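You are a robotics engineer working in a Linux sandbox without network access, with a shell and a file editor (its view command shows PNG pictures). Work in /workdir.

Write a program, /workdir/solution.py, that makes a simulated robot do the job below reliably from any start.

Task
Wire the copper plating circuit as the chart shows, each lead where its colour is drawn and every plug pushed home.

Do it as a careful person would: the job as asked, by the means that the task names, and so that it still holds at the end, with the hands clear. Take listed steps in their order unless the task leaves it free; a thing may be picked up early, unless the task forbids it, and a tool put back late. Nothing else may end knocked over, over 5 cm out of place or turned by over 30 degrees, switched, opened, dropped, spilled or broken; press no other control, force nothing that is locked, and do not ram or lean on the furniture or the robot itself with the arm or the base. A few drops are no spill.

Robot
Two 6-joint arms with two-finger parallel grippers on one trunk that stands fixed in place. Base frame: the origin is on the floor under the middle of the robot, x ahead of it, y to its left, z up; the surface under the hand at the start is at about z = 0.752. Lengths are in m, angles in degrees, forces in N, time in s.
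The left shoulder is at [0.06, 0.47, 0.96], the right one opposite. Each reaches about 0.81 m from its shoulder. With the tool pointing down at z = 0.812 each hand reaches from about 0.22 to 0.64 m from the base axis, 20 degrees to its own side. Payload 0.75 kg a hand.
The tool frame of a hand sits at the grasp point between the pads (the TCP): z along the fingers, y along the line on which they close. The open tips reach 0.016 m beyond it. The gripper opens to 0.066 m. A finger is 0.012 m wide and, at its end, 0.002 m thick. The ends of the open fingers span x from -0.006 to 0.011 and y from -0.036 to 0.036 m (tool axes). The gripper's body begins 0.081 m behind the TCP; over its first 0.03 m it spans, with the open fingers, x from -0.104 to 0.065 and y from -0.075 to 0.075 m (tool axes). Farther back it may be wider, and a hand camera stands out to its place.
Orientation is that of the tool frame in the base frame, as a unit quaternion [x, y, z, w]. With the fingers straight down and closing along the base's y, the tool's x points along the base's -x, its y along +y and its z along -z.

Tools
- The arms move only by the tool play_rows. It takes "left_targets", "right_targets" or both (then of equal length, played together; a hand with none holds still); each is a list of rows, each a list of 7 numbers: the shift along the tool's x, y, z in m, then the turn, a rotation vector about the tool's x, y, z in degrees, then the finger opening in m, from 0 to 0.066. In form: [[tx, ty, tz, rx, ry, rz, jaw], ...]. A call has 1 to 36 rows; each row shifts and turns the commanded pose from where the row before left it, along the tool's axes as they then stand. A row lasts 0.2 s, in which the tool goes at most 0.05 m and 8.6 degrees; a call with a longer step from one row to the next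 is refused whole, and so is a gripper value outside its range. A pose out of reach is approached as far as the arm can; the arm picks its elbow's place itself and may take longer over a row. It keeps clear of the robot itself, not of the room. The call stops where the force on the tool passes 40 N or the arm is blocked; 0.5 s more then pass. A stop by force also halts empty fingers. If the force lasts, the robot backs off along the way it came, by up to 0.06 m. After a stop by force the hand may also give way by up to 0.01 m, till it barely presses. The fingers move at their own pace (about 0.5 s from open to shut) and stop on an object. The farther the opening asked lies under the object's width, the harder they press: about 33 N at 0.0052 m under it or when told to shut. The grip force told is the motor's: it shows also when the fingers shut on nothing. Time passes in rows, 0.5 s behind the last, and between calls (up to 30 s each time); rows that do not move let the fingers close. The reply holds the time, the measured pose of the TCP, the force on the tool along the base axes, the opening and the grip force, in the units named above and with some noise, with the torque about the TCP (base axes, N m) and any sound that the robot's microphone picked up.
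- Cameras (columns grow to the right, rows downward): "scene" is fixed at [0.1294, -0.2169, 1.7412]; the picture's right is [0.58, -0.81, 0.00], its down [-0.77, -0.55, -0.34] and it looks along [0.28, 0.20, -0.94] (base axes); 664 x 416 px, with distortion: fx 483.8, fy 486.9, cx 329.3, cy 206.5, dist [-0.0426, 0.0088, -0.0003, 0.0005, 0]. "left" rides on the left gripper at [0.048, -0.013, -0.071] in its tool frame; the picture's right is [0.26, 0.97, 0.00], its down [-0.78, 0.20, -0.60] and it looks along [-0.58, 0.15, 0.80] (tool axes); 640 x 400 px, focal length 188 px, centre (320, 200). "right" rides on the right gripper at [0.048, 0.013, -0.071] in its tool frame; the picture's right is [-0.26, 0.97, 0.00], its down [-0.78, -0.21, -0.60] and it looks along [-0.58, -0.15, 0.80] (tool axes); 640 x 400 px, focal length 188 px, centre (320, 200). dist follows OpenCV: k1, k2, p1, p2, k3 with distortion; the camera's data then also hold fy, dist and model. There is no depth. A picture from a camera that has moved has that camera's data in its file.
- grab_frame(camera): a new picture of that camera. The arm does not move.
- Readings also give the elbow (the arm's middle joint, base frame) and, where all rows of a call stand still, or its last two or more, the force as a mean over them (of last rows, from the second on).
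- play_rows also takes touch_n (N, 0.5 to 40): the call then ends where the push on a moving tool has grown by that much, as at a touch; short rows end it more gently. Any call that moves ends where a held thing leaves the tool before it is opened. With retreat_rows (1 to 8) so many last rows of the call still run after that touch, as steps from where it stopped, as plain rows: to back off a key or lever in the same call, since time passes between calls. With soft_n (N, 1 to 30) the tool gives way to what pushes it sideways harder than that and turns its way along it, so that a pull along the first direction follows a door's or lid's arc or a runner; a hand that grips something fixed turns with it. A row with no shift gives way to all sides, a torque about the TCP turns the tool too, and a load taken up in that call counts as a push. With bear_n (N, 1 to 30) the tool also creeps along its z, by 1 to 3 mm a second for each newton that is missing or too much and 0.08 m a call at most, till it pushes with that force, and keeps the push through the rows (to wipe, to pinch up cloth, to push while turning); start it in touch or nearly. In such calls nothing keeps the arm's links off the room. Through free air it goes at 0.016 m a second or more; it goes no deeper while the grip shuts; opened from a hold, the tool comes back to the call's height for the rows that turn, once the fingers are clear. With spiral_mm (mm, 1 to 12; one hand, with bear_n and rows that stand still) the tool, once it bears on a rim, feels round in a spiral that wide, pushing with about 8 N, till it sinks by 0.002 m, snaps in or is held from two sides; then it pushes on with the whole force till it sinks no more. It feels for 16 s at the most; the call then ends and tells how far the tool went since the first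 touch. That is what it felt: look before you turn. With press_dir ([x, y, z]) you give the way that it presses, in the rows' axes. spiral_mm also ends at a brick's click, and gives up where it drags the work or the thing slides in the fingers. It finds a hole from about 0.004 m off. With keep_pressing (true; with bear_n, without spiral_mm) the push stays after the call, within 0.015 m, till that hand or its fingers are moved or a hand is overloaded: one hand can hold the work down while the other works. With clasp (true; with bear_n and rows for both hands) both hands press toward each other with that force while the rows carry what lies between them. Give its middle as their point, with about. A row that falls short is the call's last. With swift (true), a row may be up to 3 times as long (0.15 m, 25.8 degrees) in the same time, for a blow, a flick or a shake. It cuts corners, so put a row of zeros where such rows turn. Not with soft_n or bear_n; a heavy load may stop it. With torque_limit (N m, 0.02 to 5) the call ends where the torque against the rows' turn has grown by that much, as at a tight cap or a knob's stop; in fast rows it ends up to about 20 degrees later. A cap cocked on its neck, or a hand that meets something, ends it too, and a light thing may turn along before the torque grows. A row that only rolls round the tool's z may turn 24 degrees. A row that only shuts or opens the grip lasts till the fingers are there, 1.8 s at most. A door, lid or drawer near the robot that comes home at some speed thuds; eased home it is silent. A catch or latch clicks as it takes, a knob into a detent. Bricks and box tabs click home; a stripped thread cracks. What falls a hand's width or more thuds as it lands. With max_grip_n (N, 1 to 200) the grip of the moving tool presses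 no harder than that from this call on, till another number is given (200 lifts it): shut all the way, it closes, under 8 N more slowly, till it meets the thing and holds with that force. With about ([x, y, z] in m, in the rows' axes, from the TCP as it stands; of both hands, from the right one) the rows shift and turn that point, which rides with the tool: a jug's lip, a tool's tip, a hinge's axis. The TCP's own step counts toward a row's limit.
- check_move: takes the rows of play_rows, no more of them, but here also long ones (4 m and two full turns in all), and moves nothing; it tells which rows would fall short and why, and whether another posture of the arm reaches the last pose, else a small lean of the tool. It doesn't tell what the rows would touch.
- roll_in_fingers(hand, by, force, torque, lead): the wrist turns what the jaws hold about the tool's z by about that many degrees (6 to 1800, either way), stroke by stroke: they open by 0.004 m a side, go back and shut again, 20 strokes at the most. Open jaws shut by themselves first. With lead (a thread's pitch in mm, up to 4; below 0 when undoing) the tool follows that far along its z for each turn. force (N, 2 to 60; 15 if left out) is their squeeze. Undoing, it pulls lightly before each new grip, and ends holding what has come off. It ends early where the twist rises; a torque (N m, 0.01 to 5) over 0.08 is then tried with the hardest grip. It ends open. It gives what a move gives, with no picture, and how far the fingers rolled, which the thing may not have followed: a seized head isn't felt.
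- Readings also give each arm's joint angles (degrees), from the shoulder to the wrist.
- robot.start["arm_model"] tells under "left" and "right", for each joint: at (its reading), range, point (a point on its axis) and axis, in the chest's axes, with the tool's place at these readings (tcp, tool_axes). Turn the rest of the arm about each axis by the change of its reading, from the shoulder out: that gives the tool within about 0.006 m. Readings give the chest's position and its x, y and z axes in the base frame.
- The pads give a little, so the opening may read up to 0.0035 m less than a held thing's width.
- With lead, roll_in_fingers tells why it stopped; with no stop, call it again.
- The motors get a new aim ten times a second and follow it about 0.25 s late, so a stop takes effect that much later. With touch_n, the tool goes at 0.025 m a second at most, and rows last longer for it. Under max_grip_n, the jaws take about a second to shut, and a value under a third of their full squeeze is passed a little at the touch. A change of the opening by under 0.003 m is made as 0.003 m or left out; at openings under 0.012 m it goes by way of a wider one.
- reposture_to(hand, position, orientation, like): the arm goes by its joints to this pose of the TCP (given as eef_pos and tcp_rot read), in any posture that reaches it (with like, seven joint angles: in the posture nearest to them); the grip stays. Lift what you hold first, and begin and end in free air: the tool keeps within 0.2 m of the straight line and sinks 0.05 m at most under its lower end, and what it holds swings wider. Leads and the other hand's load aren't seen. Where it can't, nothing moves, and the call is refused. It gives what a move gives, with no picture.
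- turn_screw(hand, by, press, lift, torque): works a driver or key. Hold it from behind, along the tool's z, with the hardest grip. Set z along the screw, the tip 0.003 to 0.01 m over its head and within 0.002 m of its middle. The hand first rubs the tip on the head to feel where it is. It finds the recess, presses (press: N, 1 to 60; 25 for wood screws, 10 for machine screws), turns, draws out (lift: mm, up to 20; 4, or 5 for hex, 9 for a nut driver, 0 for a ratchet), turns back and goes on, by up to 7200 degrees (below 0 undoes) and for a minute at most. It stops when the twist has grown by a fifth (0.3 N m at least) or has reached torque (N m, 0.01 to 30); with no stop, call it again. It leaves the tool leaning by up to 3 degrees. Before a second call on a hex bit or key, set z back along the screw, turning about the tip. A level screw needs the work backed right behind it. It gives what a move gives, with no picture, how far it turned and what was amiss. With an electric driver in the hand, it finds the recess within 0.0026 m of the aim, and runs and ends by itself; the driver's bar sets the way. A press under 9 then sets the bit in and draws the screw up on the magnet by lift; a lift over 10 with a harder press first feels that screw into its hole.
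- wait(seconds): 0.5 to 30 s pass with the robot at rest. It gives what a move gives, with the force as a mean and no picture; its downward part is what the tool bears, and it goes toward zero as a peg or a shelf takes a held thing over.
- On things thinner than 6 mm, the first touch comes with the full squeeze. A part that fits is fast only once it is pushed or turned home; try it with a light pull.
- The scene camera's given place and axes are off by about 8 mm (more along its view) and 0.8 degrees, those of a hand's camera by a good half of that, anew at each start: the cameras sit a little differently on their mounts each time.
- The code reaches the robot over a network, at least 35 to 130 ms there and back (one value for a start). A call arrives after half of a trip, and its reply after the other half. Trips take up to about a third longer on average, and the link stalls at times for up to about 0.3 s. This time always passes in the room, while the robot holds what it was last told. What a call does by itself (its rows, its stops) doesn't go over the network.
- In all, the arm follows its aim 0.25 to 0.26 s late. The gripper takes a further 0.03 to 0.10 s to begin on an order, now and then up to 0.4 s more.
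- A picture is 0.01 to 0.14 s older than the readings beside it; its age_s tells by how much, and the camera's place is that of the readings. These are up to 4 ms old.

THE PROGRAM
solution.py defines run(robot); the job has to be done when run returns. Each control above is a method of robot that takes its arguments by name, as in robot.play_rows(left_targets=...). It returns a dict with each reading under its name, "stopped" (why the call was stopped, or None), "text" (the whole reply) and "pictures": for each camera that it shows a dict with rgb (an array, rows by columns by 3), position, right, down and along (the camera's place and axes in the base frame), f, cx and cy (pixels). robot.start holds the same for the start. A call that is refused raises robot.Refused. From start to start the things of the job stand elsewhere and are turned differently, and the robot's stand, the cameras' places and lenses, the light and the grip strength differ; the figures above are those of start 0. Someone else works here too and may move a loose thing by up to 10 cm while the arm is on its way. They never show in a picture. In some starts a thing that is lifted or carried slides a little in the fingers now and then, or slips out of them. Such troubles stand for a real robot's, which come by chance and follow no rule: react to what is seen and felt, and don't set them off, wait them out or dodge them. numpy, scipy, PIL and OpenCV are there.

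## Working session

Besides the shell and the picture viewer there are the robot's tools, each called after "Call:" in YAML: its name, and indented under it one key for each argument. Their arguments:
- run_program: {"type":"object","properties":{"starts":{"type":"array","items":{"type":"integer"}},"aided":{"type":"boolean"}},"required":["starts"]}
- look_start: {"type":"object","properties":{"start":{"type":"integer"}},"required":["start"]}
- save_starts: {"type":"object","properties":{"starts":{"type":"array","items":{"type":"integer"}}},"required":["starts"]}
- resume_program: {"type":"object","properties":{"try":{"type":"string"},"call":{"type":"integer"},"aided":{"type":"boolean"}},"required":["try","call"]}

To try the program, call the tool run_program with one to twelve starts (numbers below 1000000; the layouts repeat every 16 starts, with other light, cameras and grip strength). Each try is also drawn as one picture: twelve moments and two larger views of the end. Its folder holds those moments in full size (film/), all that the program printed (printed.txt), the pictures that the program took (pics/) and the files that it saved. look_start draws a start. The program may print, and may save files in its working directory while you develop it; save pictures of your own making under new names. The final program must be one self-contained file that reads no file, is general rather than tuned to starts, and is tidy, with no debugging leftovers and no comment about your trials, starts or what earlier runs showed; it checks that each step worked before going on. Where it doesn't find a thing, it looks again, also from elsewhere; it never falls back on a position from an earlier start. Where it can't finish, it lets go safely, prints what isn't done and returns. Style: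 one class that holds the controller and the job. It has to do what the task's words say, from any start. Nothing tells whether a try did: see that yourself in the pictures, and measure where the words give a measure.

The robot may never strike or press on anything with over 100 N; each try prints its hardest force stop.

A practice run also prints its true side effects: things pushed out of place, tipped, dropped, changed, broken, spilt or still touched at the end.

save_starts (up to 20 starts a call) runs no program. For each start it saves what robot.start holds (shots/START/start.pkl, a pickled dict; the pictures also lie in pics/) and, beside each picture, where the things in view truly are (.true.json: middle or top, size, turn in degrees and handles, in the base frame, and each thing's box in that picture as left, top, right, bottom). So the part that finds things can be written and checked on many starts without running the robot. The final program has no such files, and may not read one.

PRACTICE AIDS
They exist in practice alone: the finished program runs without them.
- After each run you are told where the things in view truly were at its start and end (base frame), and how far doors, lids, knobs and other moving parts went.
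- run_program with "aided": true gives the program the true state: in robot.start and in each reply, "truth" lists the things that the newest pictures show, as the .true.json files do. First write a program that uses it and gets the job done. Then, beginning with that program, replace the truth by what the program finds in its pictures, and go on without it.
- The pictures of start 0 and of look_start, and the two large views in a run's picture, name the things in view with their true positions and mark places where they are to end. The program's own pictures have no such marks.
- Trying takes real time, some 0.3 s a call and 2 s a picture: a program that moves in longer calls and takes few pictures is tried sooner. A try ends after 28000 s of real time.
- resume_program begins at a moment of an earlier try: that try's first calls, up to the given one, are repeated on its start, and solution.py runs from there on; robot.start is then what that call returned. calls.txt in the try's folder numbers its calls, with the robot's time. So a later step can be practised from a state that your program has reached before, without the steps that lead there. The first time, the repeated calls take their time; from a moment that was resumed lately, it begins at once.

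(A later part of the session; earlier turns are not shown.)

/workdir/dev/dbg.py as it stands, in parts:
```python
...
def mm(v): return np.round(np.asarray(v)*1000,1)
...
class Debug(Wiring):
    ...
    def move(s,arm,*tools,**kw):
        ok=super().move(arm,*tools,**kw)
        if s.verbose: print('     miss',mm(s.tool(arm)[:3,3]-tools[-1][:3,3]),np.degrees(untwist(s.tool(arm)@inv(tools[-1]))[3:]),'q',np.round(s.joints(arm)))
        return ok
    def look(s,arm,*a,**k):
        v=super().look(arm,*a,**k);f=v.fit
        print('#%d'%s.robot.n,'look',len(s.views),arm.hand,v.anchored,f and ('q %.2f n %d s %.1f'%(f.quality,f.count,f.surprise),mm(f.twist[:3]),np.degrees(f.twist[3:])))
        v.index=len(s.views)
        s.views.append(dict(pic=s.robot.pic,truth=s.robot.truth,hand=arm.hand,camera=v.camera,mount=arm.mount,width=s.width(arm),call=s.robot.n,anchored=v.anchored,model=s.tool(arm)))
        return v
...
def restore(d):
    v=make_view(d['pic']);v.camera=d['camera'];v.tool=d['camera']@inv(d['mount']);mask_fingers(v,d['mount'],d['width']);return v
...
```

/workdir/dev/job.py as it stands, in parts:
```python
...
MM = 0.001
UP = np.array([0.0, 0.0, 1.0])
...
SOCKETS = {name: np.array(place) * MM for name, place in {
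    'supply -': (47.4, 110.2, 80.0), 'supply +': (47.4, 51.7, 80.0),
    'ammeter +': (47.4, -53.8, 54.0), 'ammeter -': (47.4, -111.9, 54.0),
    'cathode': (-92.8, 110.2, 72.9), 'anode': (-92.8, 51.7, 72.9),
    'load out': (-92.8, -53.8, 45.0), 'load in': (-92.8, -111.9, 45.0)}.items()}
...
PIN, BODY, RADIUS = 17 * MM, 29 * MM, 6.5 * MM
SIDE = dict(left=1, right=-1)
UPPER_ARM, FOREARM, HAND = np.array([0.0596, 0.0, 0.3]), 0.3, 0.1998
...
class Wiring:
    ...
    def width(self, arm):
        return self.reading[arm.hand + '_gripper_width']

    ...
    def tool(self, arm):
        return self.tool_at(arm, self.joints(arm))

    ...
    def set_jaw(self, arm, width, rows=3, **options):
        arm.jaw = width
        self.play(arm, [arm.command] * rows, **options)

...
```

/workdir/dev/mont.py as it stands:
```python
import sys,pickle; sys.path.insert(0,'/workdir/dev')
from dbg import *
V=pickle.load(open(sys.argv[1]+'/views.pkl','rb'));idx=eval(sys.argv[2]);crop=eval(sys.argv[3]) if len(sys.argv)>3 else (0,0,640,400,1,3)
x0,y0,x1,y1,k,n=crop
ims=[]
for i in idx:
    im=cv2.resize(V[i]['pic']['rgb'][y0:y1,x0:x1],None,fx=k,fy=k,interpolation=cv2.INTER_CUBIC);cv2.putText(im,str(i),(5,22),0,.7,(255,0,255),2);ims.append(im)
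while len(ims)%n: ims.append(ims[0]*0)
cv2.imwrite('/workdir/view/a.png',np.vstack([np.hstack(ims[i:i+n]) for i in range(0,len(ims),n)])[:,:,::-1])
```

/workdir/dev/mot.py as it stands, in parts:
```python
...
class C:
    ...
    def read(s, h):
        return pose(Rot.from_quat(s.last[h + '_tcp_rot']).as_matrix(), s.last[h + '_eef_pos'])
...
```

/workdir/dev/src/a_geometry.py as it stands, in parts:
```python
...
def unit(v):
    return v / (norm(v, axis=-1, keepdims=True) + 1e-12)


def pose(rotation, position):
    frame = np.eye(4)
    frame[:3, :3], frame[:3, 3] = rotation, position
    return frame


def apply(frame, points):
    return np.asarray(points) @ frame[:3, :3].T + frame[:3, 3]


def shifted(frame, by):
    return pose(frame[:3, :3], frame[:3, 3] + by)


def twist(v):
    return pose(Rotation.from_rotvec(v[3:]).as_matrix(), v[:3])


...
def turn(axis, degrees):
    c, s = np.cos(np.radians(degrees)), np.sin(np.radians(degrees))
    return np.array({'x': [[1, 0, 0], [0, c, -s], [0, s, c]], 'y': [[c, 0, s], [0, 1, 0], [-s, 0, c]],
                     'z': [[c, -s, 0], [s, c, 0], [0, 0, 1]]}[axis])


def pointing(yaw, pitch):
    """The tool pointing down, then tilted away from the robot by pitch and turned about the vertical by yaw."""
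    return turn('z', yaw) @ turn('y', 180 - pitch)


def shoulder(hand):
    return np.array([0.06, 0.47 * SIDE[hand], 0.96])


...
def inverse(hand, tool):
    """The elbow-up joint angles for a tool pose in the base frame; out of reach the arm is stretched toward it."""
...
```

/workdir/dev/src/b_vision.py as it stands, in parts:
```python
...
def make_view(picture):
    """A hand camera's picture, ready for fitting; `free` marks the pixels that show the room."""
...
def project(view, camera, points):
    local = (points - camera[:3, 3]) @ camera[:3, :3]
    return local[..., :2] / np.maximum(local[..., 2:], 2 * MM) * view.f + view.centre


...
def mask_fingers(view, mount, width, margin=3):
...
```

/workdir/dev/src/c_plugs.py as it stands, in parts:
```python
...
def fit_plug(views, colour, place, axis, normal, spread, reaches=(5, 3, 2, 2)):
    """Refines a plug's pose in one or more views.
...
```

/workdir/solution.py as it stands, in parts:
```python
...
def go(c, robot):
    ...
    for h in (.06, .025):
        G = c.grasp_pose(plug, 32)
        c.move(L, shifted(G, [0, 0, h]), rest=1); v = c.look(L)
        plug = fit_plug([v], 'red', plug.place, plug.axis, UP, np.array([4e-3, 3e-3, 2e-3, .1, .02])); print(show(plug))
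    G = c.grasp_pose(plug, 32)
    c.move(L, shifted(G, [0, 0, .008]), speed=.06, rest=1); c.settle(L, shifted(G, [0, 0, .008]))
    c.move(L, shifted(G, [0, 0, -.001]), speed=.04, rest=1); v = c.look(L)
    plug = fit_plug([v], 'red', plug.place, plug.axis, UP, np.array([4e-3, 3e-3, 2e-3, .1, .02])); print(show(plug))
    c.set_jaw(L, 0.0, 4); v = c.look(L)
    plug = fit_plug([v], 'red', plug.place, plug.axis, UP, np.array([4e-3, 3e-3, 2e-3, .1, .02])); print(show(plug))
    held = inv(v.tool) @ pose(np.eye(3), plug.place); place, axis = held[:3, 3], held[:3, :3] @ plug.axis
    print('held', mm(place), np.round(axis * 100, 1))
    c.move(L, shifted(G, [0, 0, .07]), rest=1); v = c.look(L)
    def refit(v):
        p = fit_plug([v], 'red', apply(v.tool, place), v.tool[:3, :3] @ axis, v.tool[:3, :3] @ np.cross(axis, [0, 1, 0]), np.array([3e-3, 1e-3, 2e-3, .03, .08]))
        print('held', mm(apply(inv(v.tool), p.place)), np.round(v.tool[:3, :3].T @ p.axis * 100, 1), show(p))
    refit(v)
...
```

View /workdir/view/a.png

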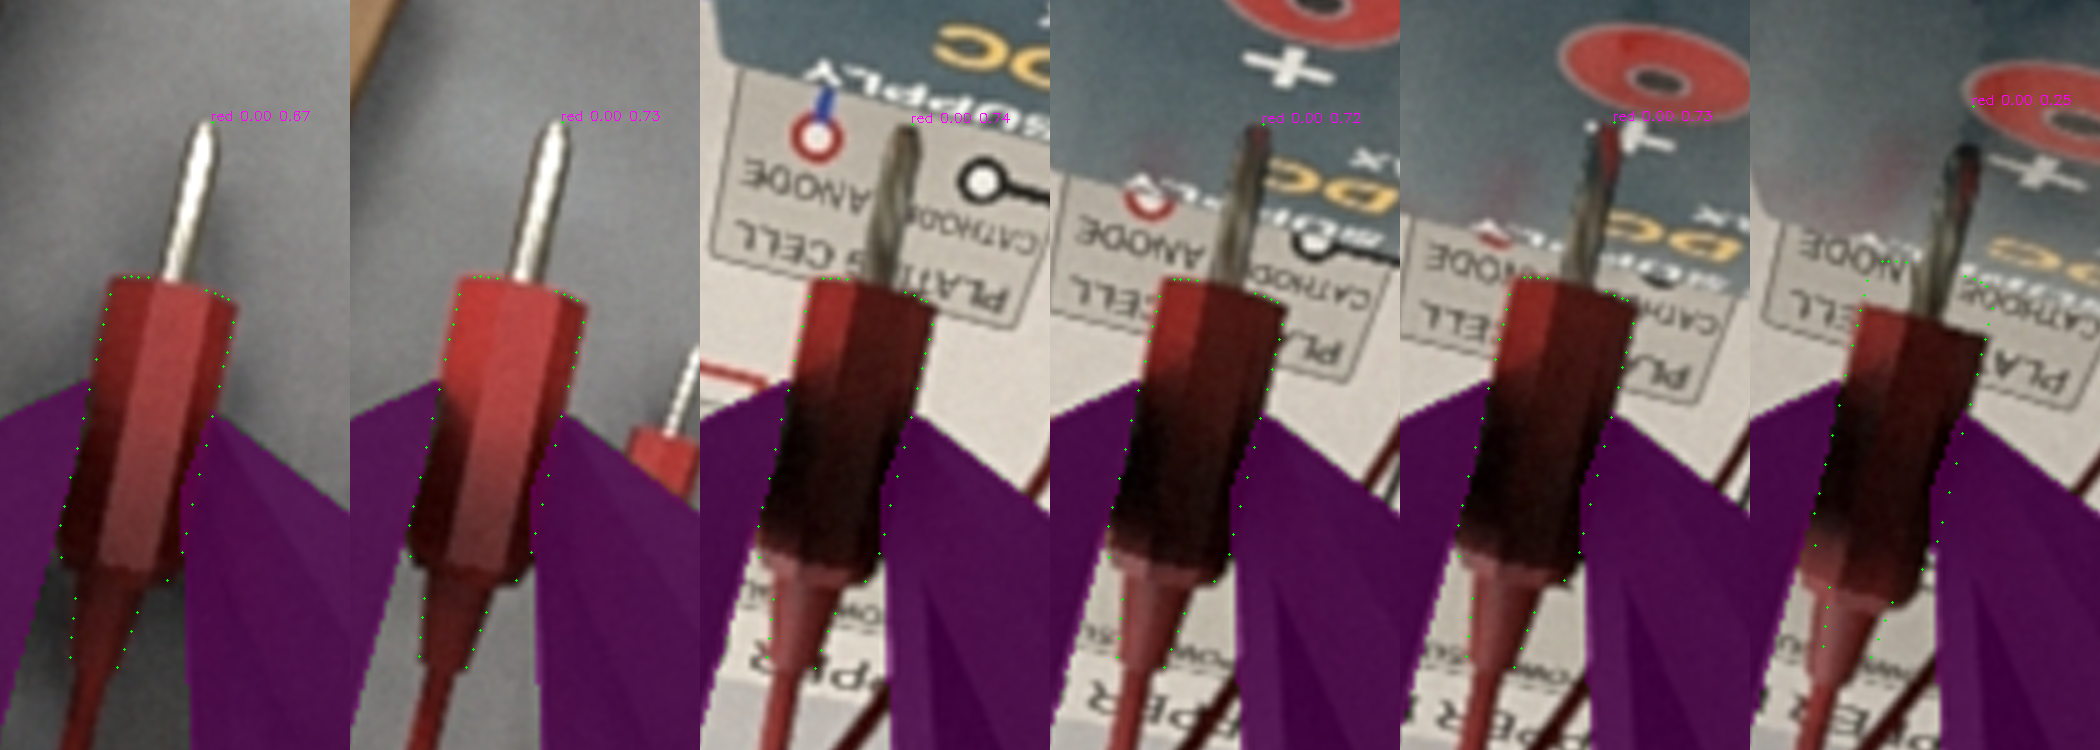

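```bash
cd /workdir; python3 - <<'E'
s=open('solution.py').read()
a=s.index("    c.set_jaw(L, 0.0, 4)")
s=s[:a]+'''    held = inv(c.tool(L)); axis = held[:3, :3] @ plug.axis; axis[1] = 0; axis = unit(axis)
    c.set_jaw(L, 0.0, 4)
    place = apply(inv(c.tool(L)), plug.place) * [1, 0, 1]
    c.move(L, shifted(G, [0, 0, .07]), rest=1)
    def refit():
        v0 = c.look(L); v = make_view(c.robot.pic); v.camera = L.mount; mask_fingers(v, L.mount, c.width(L), 0)
        p = max((fit_plug([v], 'red', place - axis * d, axis, np.cross(axis, [0, 1, 0]), np.array([3e-3, 1e-3, 2e-3, .03, .08])) for d in (0, .003, .006)), key=lambda p: p.quality)
        print('held', mm(p.place), np.degrees([np.arctan2(p.axis[0], p.axis[2]), p.axis[1]]), '%.2f' % p.quality, 'tip-socket', mm(apply(v0.tool, p.place + PIN * p.axis) - S), 'axis', 57.3 * v0.tool[:3, :3] @ p.axis)
        return p
    S = SOCKETS['supply +']
    p = refit(); place, axis = p.place, p.axis
    pitch = np.degrees(np.arctan2(axis[0], axis[2]))
    Rm = pointing(-5, pitch)
    I = pose(Rm, S - Rm @ (place + PIN * axis))
    c.move(L, shifted(G, [0, 0, .18]), shifted(I, [0, 0, .07]), shifted(I, [0, 0, .03]), rest=1); refit()
    c.move(L, shifted(I, [0, 0, .012]), speed=.05, rest=1); refit()
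    c.verbose = False
    def tip(): return mm(apply(c.tool(L), place + PIN * axis) - S)
    for dx, dy in [(5, 0), (3.5, 0), (2, 0), (1, 0), (-5, 0), (-3.5, 0), (-2, 0), (-1, 0), (0, 3.5), (0, 2), (0, -3.5), (0, -2), (0, 0)]:
        A = shifted(I, np.array([dx, dy, 0]) * MM)
        if tip()[2] < 0: c.move(L, shifted(c.tool(L), [0, 0, .012]), speed=.05)
        c.move(L, shifted(A, [0, 0, .009]), speed=.05)
        c.move(L, shifted(A, [0, 0, .003]), speed=.03); t0 = tip()
        c.move(L, shifted(A, [0, 0, -.006]), speed=.02, rest=1)
        print('peck', dx, dy, t0, tip(), c.reading['left_ft_force'])
    refit(); c.verbose = True
    for d in (10, 15, 20, 25, 30, 35, 40, 48):
        c.move(L, shifted(I, [0, 0, -d * MM]), speed=.02, rest=1); print(d, tip()); refit()
    c.move(L, c.tool(L), rest=1); refit()
    c.set_jaw(L, .036, 4); c.look(L)
    T = c.tool(L)
    c.move(L, shifted(T, -T[:3, 2] * .04 + [0, 0, .01]), rest=1); c.look(L)
    c.move(L, pose(pointing(0, 10), [-.03, .12, .22]), rest=1); c.look(L)
    c.move(L, pose(pointing(0, 0), [-.1, .36, .28]))
    robot.grab_frame(camera='scene')
'''
open('solution.py','w').write(s)
s=open('dev/dbg.py').read()
s=s.replace("""f and ('q %.2f n %d s %.1f'%(f.quality,f.count,f.surprise),mm(f.twist[:3]),np.degrees(f.twist[3:])))""","""f and 'q %.2f n %d s %.1f %s %s'%(f.quality,f.count,f.surprise,mm(f.twist[:3]),np.degrees(f.twist[3:])))""")
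open('dev/dbg.py','w').write(s)
E
```

```text
(no output)
```

Call:
run_program:
  starts: [5]
  aided: true

```text
start 5: the program ran to its end; ended at 104 s after 89 calls; force stops 0; side effects: none; picture: runs/006_start5/film.png
truly, at the start (base frame, m): red test lead middle [0.48, 0.239, 0.743]; red banana plug middle [0.335, 0.242, 0.747], turned -83.0 degrees; red banana plug middle [0.341, 0.2, 0.747], turned -78.0 degrees; yellow test lead middle [0.427, -0.249, 0.743]; yellow banana plug middle [0.292, -0.195, 0.747], turned -103.0 degrees; yellow banana plug middle [0.282, -0.237, 0.747], turned -103.0 degrees; blue test lead middle [0.46, 0.329, 0.743]; blue banana plug middle [0.31, 0.347, 0.747], turned -97.0 degrees; blue banana plug middle [0.326, 0.3, 0.747], turned -80.0 degrees; black test lead middle [0.485, -0.354, 0.742]; black banana plug middle [0.359, -0.302, 0.747], turned -118.0 degrees; black banana plug middle [0.338, -0.341, 0.747], turned -118.0 degrees; centrifuge rotor middle [0.335, -0.475, 0.761], turned -90.0 degrees
truly, at the end (base frame, m): red test lead middle [0.522, 0.111, 0.781]; red banana plug middle [0.473, 0.043, 0.831], turned 28.0 degrees; red banana plug middle [0.339, 0.184, 0.747], turned 78.0 degrees; yellow test lead middle [0.427, -0.249, 0.743]; yellow banana plug middle [0.292, -0.195, 0.747], turned -103.0 degrees; yellow banana plug middle [0.282, -0.237, 0.747], turned -103.0 degrees; blue test lead middle [0.46, 0.329, 0.743]; blue banana plug middle [0.31, 0.347, 0.747], turned -97.0 degrees; blue banana plug middle [0.326, 0.3, 0.747], turned -80.0 degrees; black test lead middle [0.485, -0.354, 0.742]; black banana plug middle [0.359, -0.302, 0.747], turned -118.0 degrees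; black banana plug middle [0.338, -0.341, 0.747], turned -118.0 degrees; centrifuge rotor middle [0.335, -0.475, 0.761], turned -90.0 degrees; centrifuge lid middle [0.555, -0.475, 0.777], turned -90.0 degrees; red bottle cap middle [0.515, 0.588, 0.76], turned -90.0 degrees; bench centrifuge middle [0.445, -0.675, 0.796], turned -90.0 degrees
.5 -0.3 17.4] [59.4  0.7] 0.38 tip-socket [ 7.6 -4.5  0.9] axis [  1.4  -1.1 -57.3]
#74 left 10 t 85.3 at [ 50.4  48.7 118.9] lag [ 0.8 -3.9 -0.6  1.9  0.9  0.4] F [0.5, 6.5, 22.4] w 0.0122 31.3   
     miss [ 9.1 -3.9 32.6] [-2.1 -2.6 -0.2] q [ -59.   40.   91.   86.   46. -121.]
35 [11.  -5.4 -2. ]
#75 look 15 left True q 0.41 n 237 s 0.0 [0.1 0.  0.1] [-0. -0.  0.]
held [15.9 -0.2 16.8] [58.5  0.2] 0.28 tip-socket [10.9 -5.  -0. ] axis [  2.7  -1.9 -57.2]
#76 left 11 t 88.3 at [ 51.6  49.  116.6] lag [ 0.9 -4.2 -1.1  1.8  1.1  0.4] F [3.5, 5.9, 23.4] w 0.0122 31.1   
     miss [10.3 -3.6 35.2] [-2.4 -2.7  0.1] q [ -59.   40.   90.   86.   46. -121.]
40 [12.2 -5.4 -4.3]
#77 look 16 left True q 0.39 n 233 s 0.0 [-0.1 -0.2  0.2] [-0. -0. -0.]
held [14.8 -0.2 16.3] [58.7 -0. ] 0.26 tip-socket [12.3 -5.2 -1.2] axis [  2.6  -2.4 -57.2]
#78 left 13 t 91.8 at [ 53.2  48.8 110.4] lag [ 1.  -4.2 -1.2  2.2  1.2 -0. ] F [7.0, 2.3, 23.0] w 0.0122 30.6   
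     miss [11.8 -3.8 37.1] [-2.6 -3.1  0.3] q [ -59.   41.   90.   88.   46. -123.]
48 [ 14.1  -5.7 -10.5]
#79 look 17 left True q 0.36 n 237 s 0.0 [-0.1 -0.2  0.2] [-0.  0.  0.]
held [11.6 -0.  14.1] [58.8  0. ] 0.17 tip-socket [13.7 -5.  -3.6] axis [  2.9  -2.6 -57.2]
#80 left 2 t 93.1 at [ 53.2  48.4 110.1] lag [ 0.3 -1.1 -0.9  0.3  0.6  0.7] F [2.0, 0.8, 8.3] w 0.0122 31.3   
     miss [ 0.  -0.4 -0.3] [ 0.4  0.1 -0.2] q [ -59.   41.   90.   87.   46. -122.]
#81 look 18 left True q 0.39 n 240 s 0.1 [ 0.1 -0.1  0.3] [-0.1  0.  -0.1]
held [11.3 -0.1 14. ] [59.   0.1] 0.19 tip-socket [13.8 -5.  -3.5] axis [  2.5  -2.1 -57.2]
#82 left 4 t 95.9 at [ 53.1  48.3 110.1] lag [ 0.3 -1.1 -0.8  0.3  0.6  0.5] F [0.1, -0.1, -0.1] w 0.0361 0.1   
#83 look 19 left True q 0.36 n 239 s 0.1 [0.1 0.  0.4] [-0.  0.  0.]
#84 left 3 t 97.3 at [ 16.4  53.9 133.9] lag [ 0.2  1.7 -0.6 -0.2 -0.2  0.5] F [3.8, -5.6, -3.0] w 0.0361 0.0   
     miss [-1.7  1.8 -5.1] [ 1.2  0.4 -0. ] q [ -62.   35.   96.   84.   49. -121.]
#85 look 20 left True q 0.43 n 290 s 0.2 [ 0.6 -0.2  0. ] [0. 0. 0.]
#86 left 16 t 101.4 at [-31.2 120.5 220.5] lag [-0.3  1.5 -0.3  0.3 -0.2 -0.3] F [4.8, -5.7, -0.8] w 0.0361 0.1   
     miss [-1.2  0.5  0.5] [ 0.1  0.1 -0.1] q [-49.  21.  80.   7.  74. -51.]
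#87 look 21 left True q 0.57 n 482 s 0.1 [-0.1  0.3 -0.2] [ 0. -0. -0.]
#88 left 9 t 104.2 at [-101.5  360.3  283. ] lag [ 0.3  0.7 -0.2 -0.5 -0.4  0.3] F [4.9, -1.5, 0.7] w 0.0361 0.1   
     miss [-1.5  0.3  3. ] [-1.1 -0.3 -0.1] q [-22. -15. 112.  -2.  83. -22.]
```

```bash
cd /workdir; sed -n '/^held/,$p' runs/006_start5/printed.txt | cut -c1-220;  python3 dev/mont.py runs/006_start5 "range(8,22)" "(230,40,430,260,1.9,5)"
```

```text
held [17.5 -0.4 17.9] [58.5 -0.2] 0.60 tip-socket [-159.8  186.9   -1.6] axis [-56.9  -6.9   0.6]
#20 left 24 t 29.0 at [ 41.8  52.5 150.9] lag [-0.2 -0.5 -0.6 -0.5  0.5  0.5] F [1.4, -0.2, 1.4] w 0.0122 30.8   
     miss [ 0.5 -0.2 -0.4] [ 0.  -0.   0.1] q [ -59.   35.   91.   77.   47. -110.]
#21 look 7 left True q 0.48 n 226 s 0.3 [-0.4  0.3  0.3] [-0.1 -0.2 -0.1]
held [17.4 -0.6 17.7] [59.1 -0.3] 0.69 tip-socket [ 0.6 -1.1 30.6] axis [ -0.3  -0.3 -57.3]
#22 left 3 t 30.5 at [ 40.8  52.9 132.6] lag [-0.2 -0.7 -0.4 -0.   0.5 -0. ] F [-0.6, -1.4, 2.8] w 0.0122 31.3   
     miss [-0.5  0.2 -0.8] [-0.  -0.1 -0.1] q [ -59.   37.   91.   80.   46. -113.]
#23 look 8 left True q 0.46 n 244 s 0.4 [ 0.1 -0.4  0.4] [-0.2 -0.1  0. ]
held [17.4 -0.6 17.7] [59.1 -0.2] 0.67 tip-socket [-0.2 -0.1 11.4] axis [ -0.3  -0.2 -57.3]
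peck 5 0 [ 6.  -0.8  3.4] [ 7.2 -1.7  1.2] [-1.0, 0.6, 6.2]
peck 3.5 0 [1.9 0.5 3.7] [ 4.8 -1.4  1. ] [-4.3, 3.3, 7.9]
peck 2 0 [ 2.5 -0.3  5.2] [ 3.1 -1.6  1.3] [-2.2, 1.4, 7.5]
peck 1 0 [ 0.9 -0.3  4.3] [ 2.2 -2.   1.1] [-4.1, 5.9, 6.0]
peck -5 0 [-5.2 -1.3  5.6] [-3.6 -1.8  0.5] [-3.0, 4.7, 6.9]
peck -3.5 0 [-2.3 -0.7  6.2] [-1.8 -0.7  0.8] [-2.6, 2.0, 8.2]
peck -2 0 [-1.  -1.7  6.9] [-0.2 -1.1  1.2] [-2.8, 1.3, 7.1]
peck -1 0 [-1.5 -0.1  4.1] [ 1.7 -1.7  0.9] [-4.2, 5.3, 6.7]
peck 0 3.5 [0.2 4.  4.8] [2.1 3.3 1.1] [-4.7, 6.4, 8.8]
peck 0 2 [-0.4  1.2  4.2] [1.4 0.3 0.9] [-2.7, 3.1, 8.2]
peck 0 -3.5 [ 0.1 -5.   6.4] [ 1.3 -5.7  0.9] [-2.3, 0.0, 7.8]
peck 0 -2 [ 0.6 -1.2  4.9] [ 2.5 -3.6  1. ] [-3.4, 5.8, 6.0]
peck 0 0 [-0.6 -0.2  4. ] [ 1.6 -1.3  1.2] [-1.6, -0.3, 7.6]
#63 look 9 left True q 0.43 n 261 s 0.1 [ 0.2 -0.3  0.3] [-0.   0.  -0.1]
held [17.2 -0.3 17.6] [59.8  0.2] 0.47 tip-socket [ 1.5 -1.   1.4] axis [ -0.3  -0.1 -57.3]
#64 left 4 t 73.0 at [ 42.8  51.5 122.1] lag [-0.2 -2.2 -0.1  1.1  0.6  0.1] F [-3.5, 4.9, 14.4] w 0.0122 31.2   
     miss [ 1.5 -1.1 10.8] [-0.6 -1.  -0.2] q [ -59.   38.   91.   83.   46. -117.]
10 [ 2.2 -1.6  0.9]
#65 look 10 left True q 0.43 n 253 s 0.1 [ 0.1 -0.1  0.1] [-0.   0.1 -0. ]
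held [17.  -0.3 17.7] [59.9  0.3] 0.45 tip-socket [ 2.  -1.2  1.4] axis [ -0.2  -0.2 -57.3]
#66 left 5 t 74.9 at [ 45.8  50.5 121.5] lag [ 0.  -2.3 -0.3  0.7  0.9  0.7] F [-3.4, 5.5, 15.6] w 0.0122 31.3   
     miss [ 4.5 -2.2 15.2] [-1.1 -1.1  0.2] q [ -59.   39.   91.   82.   46. -117.]
15 [ 5.3 -2.9  0.3]
#67 look 11 left True q 0.42 n 251 s 0.1 [-0.1 -0.1  0.2] [-0.1 -0.  -0.1]
held [16.5 -0.3 17.3] [59.2  0.2] 0.38 tip-socket [ 5.4 -2.8  1.6] axis [  0.6  -0.8 -57.3]
#68 left 7 t 77.1 at [ 47.2  49.7 120.9] lag [ 0.4 -2.7 -0.8  0.9  0.8  0.8] F [-0.7, 3.6, 17.8] w 0.0122 31.3   
     miss [ 5.9 -2.9 19.6] [-1.  -1.8 -0.4] q [ -59.   39.   91.   84.   46. -118.]
20 [ 7.2 -3.7 -0.2]
#69 look 12 left True q 0.42 n 245 s 0.1 [-0.4  0.  -0. ] [-0.1  0.  -0.1]
held [16.5 -0.3 17.5] [59.3  0.4] 0.39 tip-socket [ 7.1 -3.8  1.1] axis [  1.1  -0.6 -57.3]
#70 left 8 t 79.6 at [ 47.   49.5 120.8] lag [ 0.6 -3.3 -0.9  1.7  0.9  0.4] F [0.1, 3.4, 20.7] w 0.0122 31.1   
     miss [ 5.7 -3.1 24.5] [-1.7 -2.  -0.1] q [ -59.   39.   91.   85.   46. -119.]
25 [ 7.2 -4.4 -0.2]
#71 look 13 left True q 0.42 n 241 s 0.1 [-0.3  0.1 -0.1] [ 0.  -0.   0.1]
held [16.5 -0.3 17.4] [59.3  0.3] 0.39 tip-socket [ 6.9 -4.4  1.1] axis [  1.2  -1.2 -57.3]
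#72 left 9 t 82.3 at [ 47.5  49.3 120.6] lag [ 0.6 -3.9 -0.7  1.9  0.9  0.2] F [0.7, 4.0, 22.1] w 0.0122 31.4   
     miss [ 6.2 -3.4 29.3] [-1.9 -2.3 -0.3] q [ -59.   39.   91.   85.   46. -120.]
30 [ 7.8 -4.8 -0.4]
#73 look 14 left True q 0.42 n 243 s 0.1 [-0.2  0.1 -0. ] [-0.   0.   0.1]
held [16.5 -0.3 17.4] [59.4  0.7] 0.38 tip-socket [ 7.6 -4.5  0.9] axis [  1.4  -1.1 -57.3]
#74 left 10 t 85.3 at [ 50.4  48.7 118.9] lag [ 0.8 -3.9 -0.6  1.9  0.9  0.4] F [0.5, 6.5, 22.4] w 0.0122 31.3   
     miss [ 9.1 -3.9 32.6] [-2.1 -2.6 -0.2] q [ -59.   40.   91.   86.   46. -121.]
35 [11.  -5.4 -2. ]
#75 look 15 left True q 0.41 n 237 s 0.0 [0.1 0.  0.1] [-0. -0.  0.]
held [15.9 -0.2 16.8] [58.5  0.2] 0.28 tip-socket [10.9 -5.  -0. ] axis [  2.7  -1.9 -57.2]
#76 left 11 t 88.3 at [ 51.6  49.  116.6] lag [ 0.9 -4.2 -1.1  1.8  1.1  0.4] F [3.5, 5.9, 23.4] w 0.0122 31.1   
     miss [10.3 -3.6 35.2] [-2.4 -2.7  0.1] q [ -59.   40.   90.   86.   46. -121.]
40 [12.2 -5.4 -4.3]
#77 look 16 left True q 0.39 n 233 s 0.0 [-0.1 -0.2  0.2] [-0. -0. -0.]
held [14.8 -0.2 16.3] [58.7 -0. ] 0.26 tip-socket [12.3 -5.2 -1.2] axis [  2.6  -2.4 -57.2]
#78 left 13 t 91.8 at [ 53.2  48.8 110.4] lag [ 1.  -4.2 -1.2  2.2  1.2 -0. ] F [7.0, 2.3, 23.0] w 0.0122 30.6   
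     miss [11.8 -3.8 37.1] [-2.6 -3.1  0.3] q [ -59.   41.   90.   88.   46. -123.]
48 [ 14.1  -5.7 -10.5]
#79 look 17 left True q 0.36 n 237 s 0.0 [-0.1 -0.2  0.2] [-0.  0.  0.]
held [11.6 -0.  14.1] [58.8  0. ] 0.17 tip-socket [13.7 -5.  -3.6] axis [  2.9  -2.6 -57.2]
#80 left 2 t 93.1 at [ 53.2  48.4 110.1] lag [ 0.3 -1.1 -0.9  0.3  0.6  0.7] F [2.0, 0.8, 8.3] w 0.0122 31.3   
     miss [ 0.  -0.4 -0.3] [ 0.4  0.1 -0.2] q [ -59.   41.   90.   87.   46. -122.]
#81 look 18 left True q 0.39 n 240 s 0.1 [ 0.1 -0.1  0.3] [-0.1  0.  -0.1]
held [11.3 -0.1 14. ] [59.   0.1] 0.19 tip-socket [13.8 -5.  -3.5] axis [  2.5  -2.1 -57.2]
#82 left 4 t 95.9 at [ 53.1  48.3 110.1] lag [ 0.3 -1.1 -0.8  0.3  0.6  0.5] F [0.1, -0.1, -0.1] w 0.0361 0.1   
#83 look 19 left True q 0.36 n 239 s 0.1 [0.1 0.  0.4] [-0.  0.  0.]
#84 left 3 t 97.3 at [ 16.4  53.9 133.9] lag [ 0.2  1.7 -0.6 -0.2 -0.2  0.5] F [3.8, -5.6, -3.0] w 0.0361 0.0   
     miss [-1.7  1.8 -5.1] [ 1.2  0.4 -0. ] q [ -62.   35.   96.   84.   49. -121.]
#85 look 20 left True q 0.43 n 290 s 0.2 [ 0.6 -0.2  0. ] [0. 0. 0.]
#86 left 16 t 101.4 at [-31.2 120.5 220.5] lag [-0.3  1.5 -0.3  0.3 -0.2 -0.3] F [4.8, -5.7, -0.8] w 0.0361 0.1   
     miss [-1.2  0.5  0.5] [ 0.1  0.1 -0.1] q [-49.  21.  80.   7.  74. -51.]
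#87 look 21 left True q 0.57 n 482 s 0.1 [-0.1  0.3 -0.2] [ 0. -0. -0.]
#88 left 9 t 104.2 at [-101.5  360.3  283. ] lag [ 0.3  0.7 -0.2 -0.5 -0.4  0.3] F [4.9, -1.5, 0.7] w 0.0361 0.1   
     miss [-1.5  0.3  3. ] [-1.1 -0.3 -0.1] q [-22. -15. 112.  -2.  83. -22.]
```

View /workdir/view/a.png

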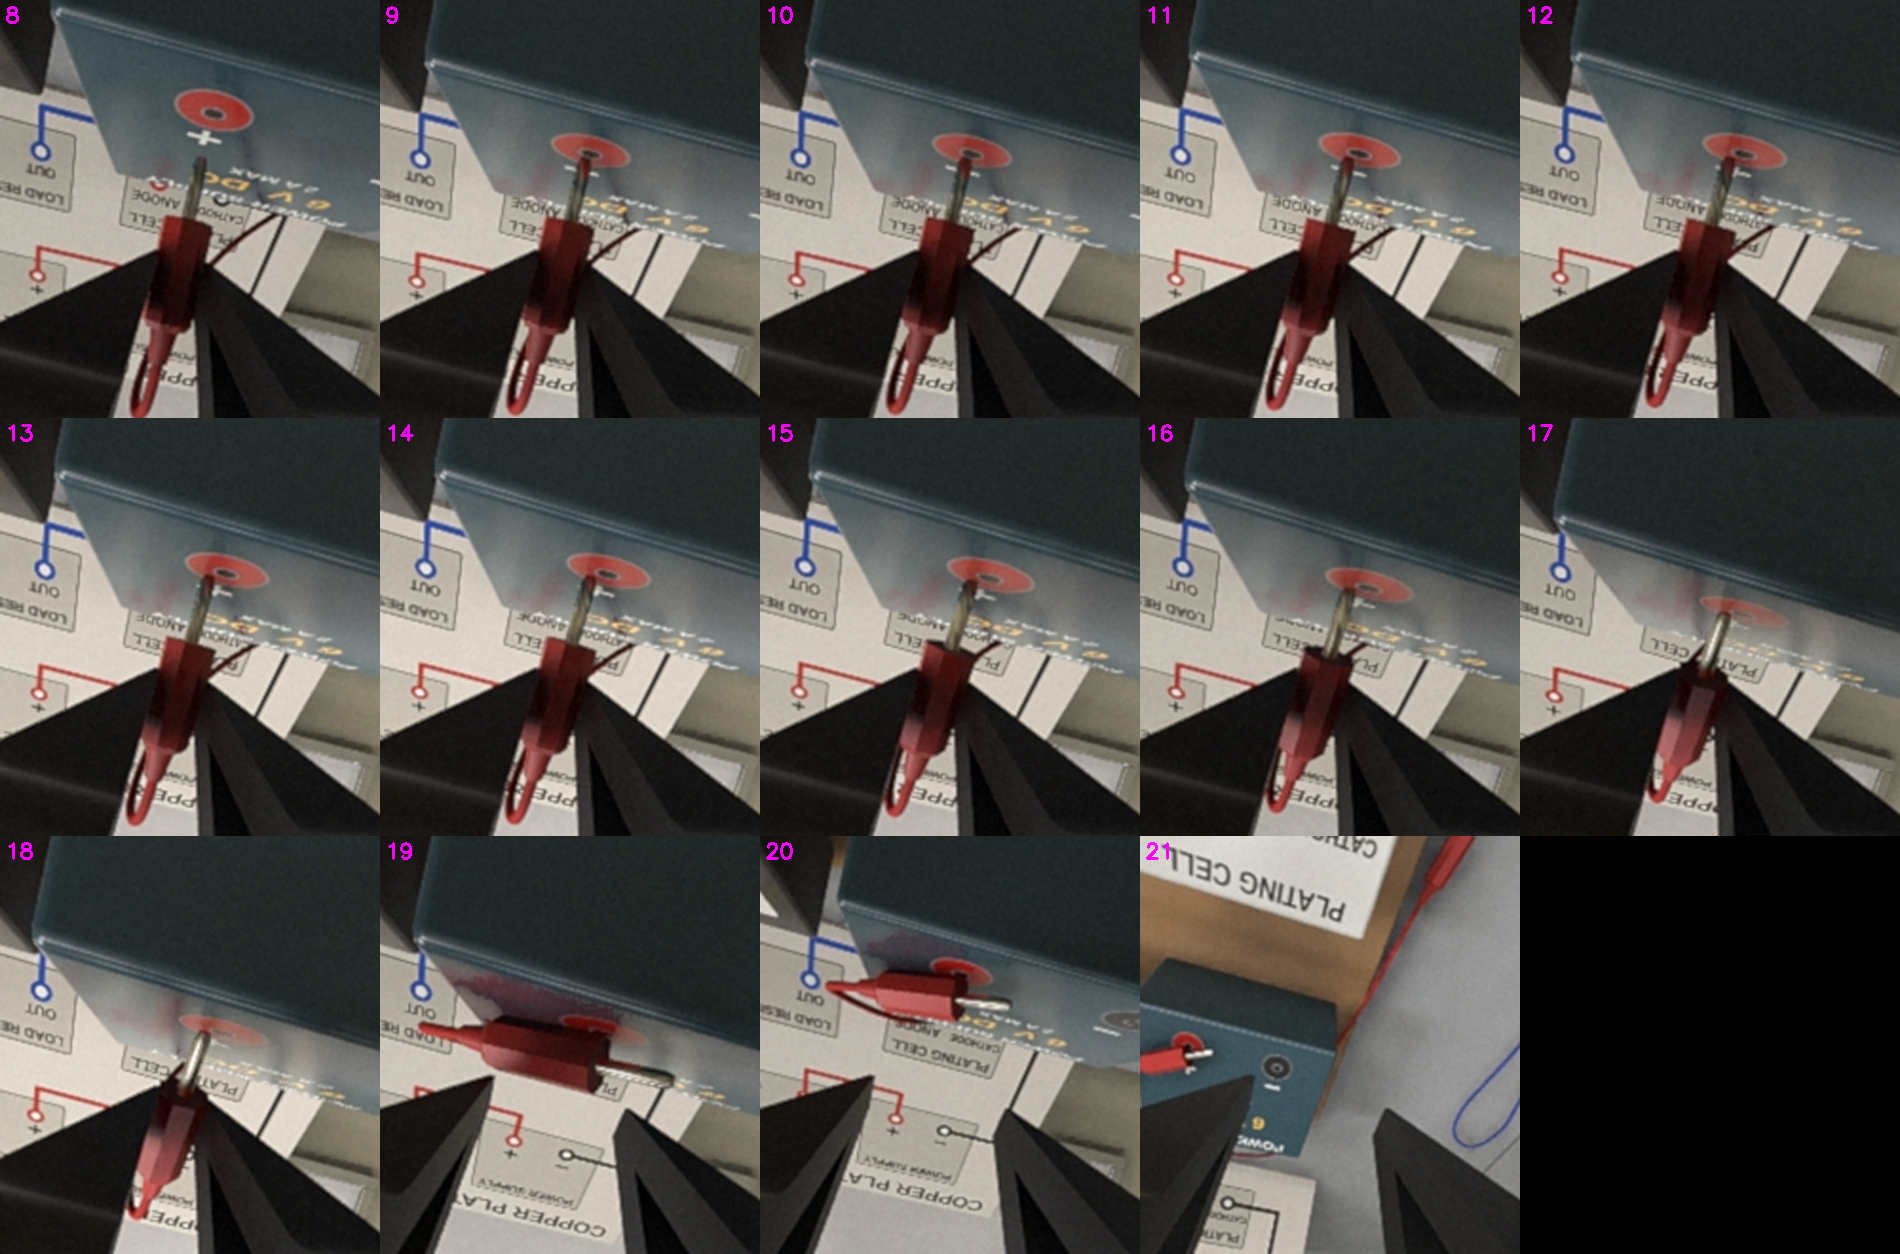

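```bash
cd /workdir; cat > dev/t9.py <<'E'
import sys,pickle; sys.path.insert(0,'/workdir/dev')
from dbg import *
np.set_printoptions(precision=2)
def axes(h,q):
    R0=turn('z',q[0]);R1=R0@turn('y',q[1]);R2=R1@turn('y',q[2]);R3=R2@turn('z',q[3]);R4=R3@turn('y',q[4])
    s=shoulder(h);e=s+R1@UPPER_ARM;w=e+FOREARM*R2[:,2]
    return np.array([s,s,e,w,w,w]),np.array([UP,R0[:,1],R0[:,1],R2[:,2],R3[:,1],R4[:,2]])
X=[];Y=[]
for h,cmd,r in pickle.load(open('runs/004_start5/hist.pkl','rb')):
    s=-SIDE[h];q=np.array(r[h+'_joint angles'])[[0,1,3,4,5,6]]*[s,1,1,s,1,s];P,A=axes(h,q)
    tau=(np.cross(A,np.array(r[h+'_eef_pos'])-P)@r[h+'_ft_force'])+A@r[h+'_wrist_torque']
    if np.abs(q-inverse(h,cmd)).max()<3: X.append(q-inverse(h,cmd));Y.append(tau)
X=np.array(X);Y=np.array(Y)
for j in range(6):
    k,b=np.polyfit(X[:,j],Y[:,j],1);print(j,'Nm/rad %.1f'%(k*57.3),'bias deg %.2f'%(-b/k),'corr %.2f'%np.corrcoef(X[:,j],Y[:,j])[0,1],'tau range',np.percentile(Y[:,j],[10,90]))
V=pickle.load(open('runs/006_start5/views.pkl','rb'));ims=[]
for i in (8,9,10,11):
    v=restore(V[i]);k=12;im=cv2.resize(V[i]['pic']['rgb'],None,fx=k,fy=k,interpolation=cv2.INTER_CUBIC)
    a=np.arange(24)*np.pi/12
    for r in (9.6,2.2):
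        for u in project(v,v.camera,SOCKETS['supply +']+r*MM*np.c_[np.cos(a),np.sin(a),0*a]): cv2.circle(im,tuple(np.round((u+.5)*k-.5).astype(int)),1,(0,255,0),-1)
    ax=np.array([np.sin(1.033),0,np.cos(1.033)]);u=project(v,V[i]['mount'],np.array([17.3,-.4,17.7])*MM+PIN*ax);cv2.circle(im,tuple(np.round((u+.5)*k-.5).astype(int)),2,(255,255,0),-1)
    ims.append(im[85*k:140*k,305*k:375*k])
cv2.imwrite('view/a.png',np.vstack([np.hstack(ims[:2]),np.hstack(ims[2:])])[:,:,::-1])
E
python3 dev/t9.py
```

```text
0 Nm/rad 10.7 bias deg 0.06 corr 0.07 tau range [-0.71  0.53]
1 Nm/rad 14.0 bias deg -0.67 corr 0.39 tau range [-0.46  0.92]
2 Nm/rad 156.8 bias deg 0.06 corr 0.82 tau range [-1.55  1.75]
3 Nm/rad 2.2 bias deg -0.77 corr 0.07 tau range [-0.16  0.29]
4 Nm/rad 88.8 bias deg 0.12 corr 0.49 tau range [-1.18  1.23]
5 Nm/rad 1.5 bias deg -0.17 corr 0.30 tau range [-0.03  0.04]
```

View /workdir/view/a.png

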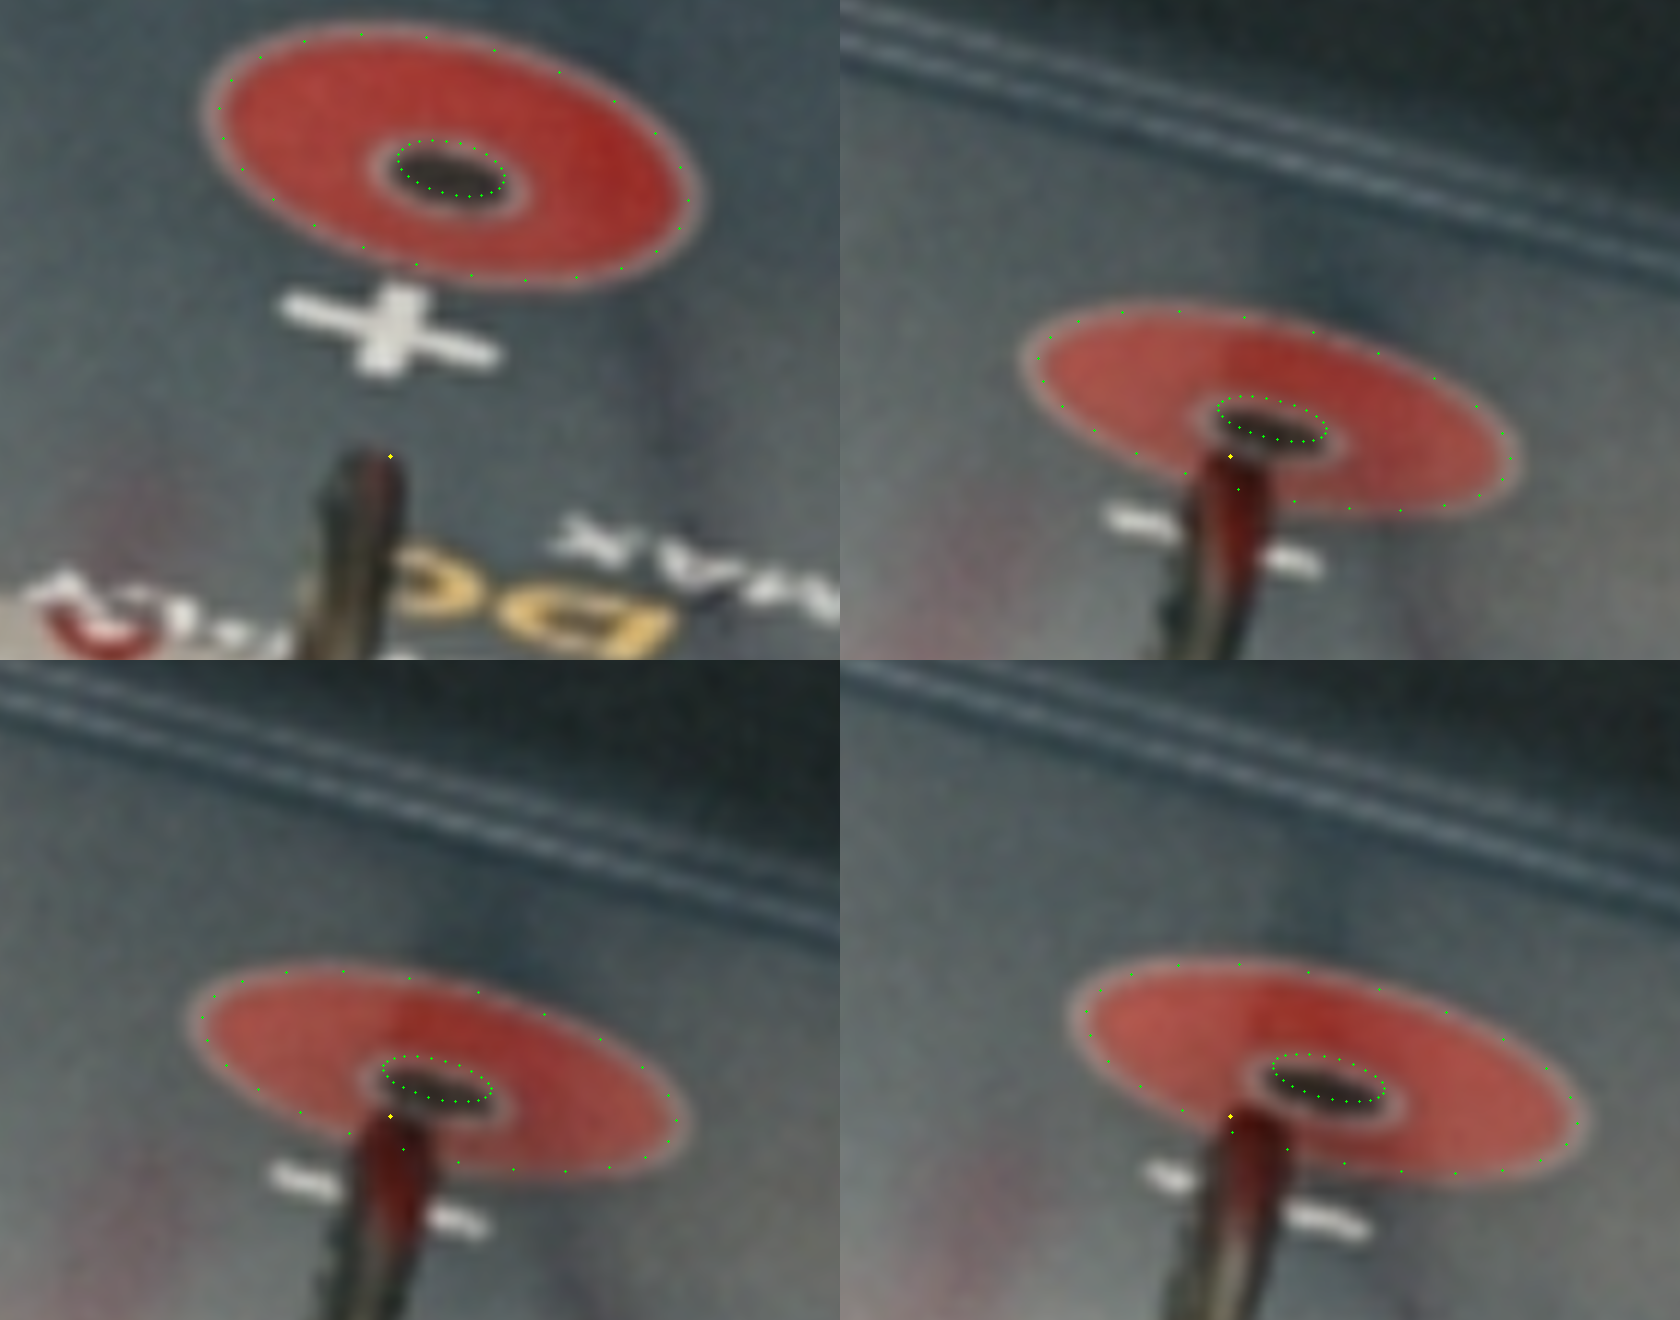

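```bash
cd /workdir; head -c 1500 runs/006_start5/calls.txt; ls runs/006_start5 runs/006_start5/film; sed -n '1,/^held/p' runs/006_start5/printed.txt | cut -c1-200 | tail -22
```

```text
1 5.5 s play_rows
2 7.9 s play_rows
3 8.0 s grab_frame
4 10.4 s play_rows
5 10.5 s grab_frame
6 12.4 s play_rows
7 12.5 s grab_frame
8 14.1 s play_rows
9 14.2 s grab_frame
10 15.5 s play_rows
11 15.6 s grab_frame
12 16.9 s play_rows
13 17.9 s play_rows
14 18.9 s play_rows
15 20.1 s play_rows
16 20.2 s grab_frame
17 21.9 s play_rows
18 23.3 s play_rows
19 23.4 s grab_frame
20 29.0 s play_rows
21 29.1 s grab_frame
22 30.5 s play_rows
23 30.6 s grab_frame
24 31.6 s play_rows
25 32.6 s play_rows
26 34.0 s play_rows
27 34.8 s play_rows
28 35.6 s play_rows
29 37.0 s play_rows
30 37.8 s play_rows
31 38.6 s play_rows
32 40.0 s play_rows
33 40.9 s play_rows
34 41.7 s play_rows
35 43.1 s play_rows
36 44.1 s play_rows
37 44.9 s play_rows
38 46.3 s play_rows
39 47.1 s play_rows
40 47.9 s play_rows
41 49.5 s play_rows
42 50.3 s play_rows
43 51.1 s play_rows
44 52.7 s play_rows
45 53.5 s play_rows
46 54.4 s play_rows
47 55.8 s play_rows
48 56.6 s play_rows
49 57.4 s play_rows
50 58.8 s play_rows
51 59.6 s play_rows
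52 60.4 s play_rows
53 61.8 s play_rows
54 62.6 s play_rows
55 63.4 s play_rows
56 65.0 s play_rows
57 65.9 s play_rows
58 66.7 s play_rows
59 68.1 s play_rows
60 69.1 s play_rows
61 69.9 s play_rows
62 71.3 s play_rows
63 71.4 s grab_frame
64 73.0 s play_rows
65 73.1 s grab_frame
66 74.9 s play_rows
67 75.0 s grab_frame
68 77.1 s play_rows
69 77.2 s grab_frame
70 79.6 s play_rows
71 79.7 s grab_frame
72 82.3 s play_rows
73 82.4 s grab_frame
74 85.3 s play_rows
75 85.3 s grab_frruns/006_start5:
calls.txt
film
film.png
pics
printed.txt
solution.py
views.pkl

runs/006_start5/film:
00_0s.png
01_11s.png
02_16s.png
03_29s.png
04_40s.png
05_53s.png
06_59s.png
07_71s.png
08_82s.png
09_96s.png
10_101s.png
11_104s.png
     miss [-0.5 -2.1  0.9] [-0.8 -0.2 -0.1] q [-28.  33.  96. -20.  79. -27.]
#9 look 3 left True q 0.39 n 102 s 0.3 [-0.1 -0.8  0.8] [ 0.1 -0.1  0.1]
red [-95.7 240.2   6.9] yaw 6.9 pitch -0.1 q 0.76 sh 1.00 like 0.00
#10 left 3 t 15.5 at [-70.7 242.8  38.5] lag [ 0.1 -0.8  0.3 -0.5  0.4  0.1] F [-3.0, 2.4, 1.8] w 0.0361 0.0   
     miss [ 1.4 -0.3 -0.5] [-0.4 -0.  -0.2] q [-28.  38.  95. -20.  76. -25.]
#11 look 4 left False None
red [-95.5 241.    7.3] yaw 6.8 pitch -0.1 q 0.74 sh 1.00 like 0.00
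#12 left 3 t 16.9 at [-71.1 243.   22.8] lag [ 0.  -0.8 -0.1 -0.4  0.3  0.2] F [-1.5, 1.1, 3.1] w 0.0361 0.1   
     miss [ 0.9 -0.8  0.5] [-0.3 -0.3 -0.5] q [-28.  40.  95. -20.  74. -24.]
#13 left 2 t 17.9 at [-71.7 242.6  22.2] lag [-0.1 -0.8 -0.4 -0.4  0.1  0.3] F [0.6, -0.1, 1.7] w 0.0361 0.0   
     miss [ 0.2 -1.2 -0.1] [-0.1 -0.   0.1] q [-28.  40.  95. -20.  74. -25.]
#14 left 2 t 18.9 at [-72.1 243.7  21.5] lag [-0.2 -0.1 -0.4 -0.4 -0.1  0.1] F [2.3, -1.3, 0.1] w 0.0361 0.0   
     miss [-0.2 -0.1 -0.8] [ 0.1 -0.   0.1] q [-28.  40.  95. -20.  74. -25.]
#15 left 3 t 20.1 at [-71.8 242.6  13.9] lag [-0.2 -0.8  0.2 -0.3  0.2  0. ] F [-4.2, 2.8, 1.3] w 0.0361 0.1   
     miss [ 0.2 -1.2  0.5] [-0.4 -0.2 -0.2] q [-28.  41.  95. -20.  72. -24.]
#16 look 5 left False None
red [-95.4 240.9   7.4] yaw 6.9 pitch -0.0 q 0.69 sh 1.00 like 0.00
#17 left 4 t 21.9 at [-70.4 242.   12.8] lag [-0.2 -0.5 -0.2 -0.4  0.3  0.1] F [-3.1, 1.2, 2.5] w 0.0122 30.9   
#18 left 4 t 23.3 at [-71.2 244.   84.5] lag [ 0.1  1.4  0.3 -0.4 -0.1  0.5] F [0.2, -0.3, -4.1] w 0.0122 31.3   
     miss [0.8 0.2 0.2] [-0.   0.1 -0. ] q [-28.  32.  95. -19.  81. -27.]
#19 look 6 left True q 0.38 n 141 s 0.2 [ 0.1 -0.1  0.4] [ 0.  -0.1  0.1]
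held [17.5 -0.4 17.9] [58.5 -0.2] 0.60 tip-socket [-159.8  186.9   -1.6] axis [-56.9  -6.9   0.6]
```

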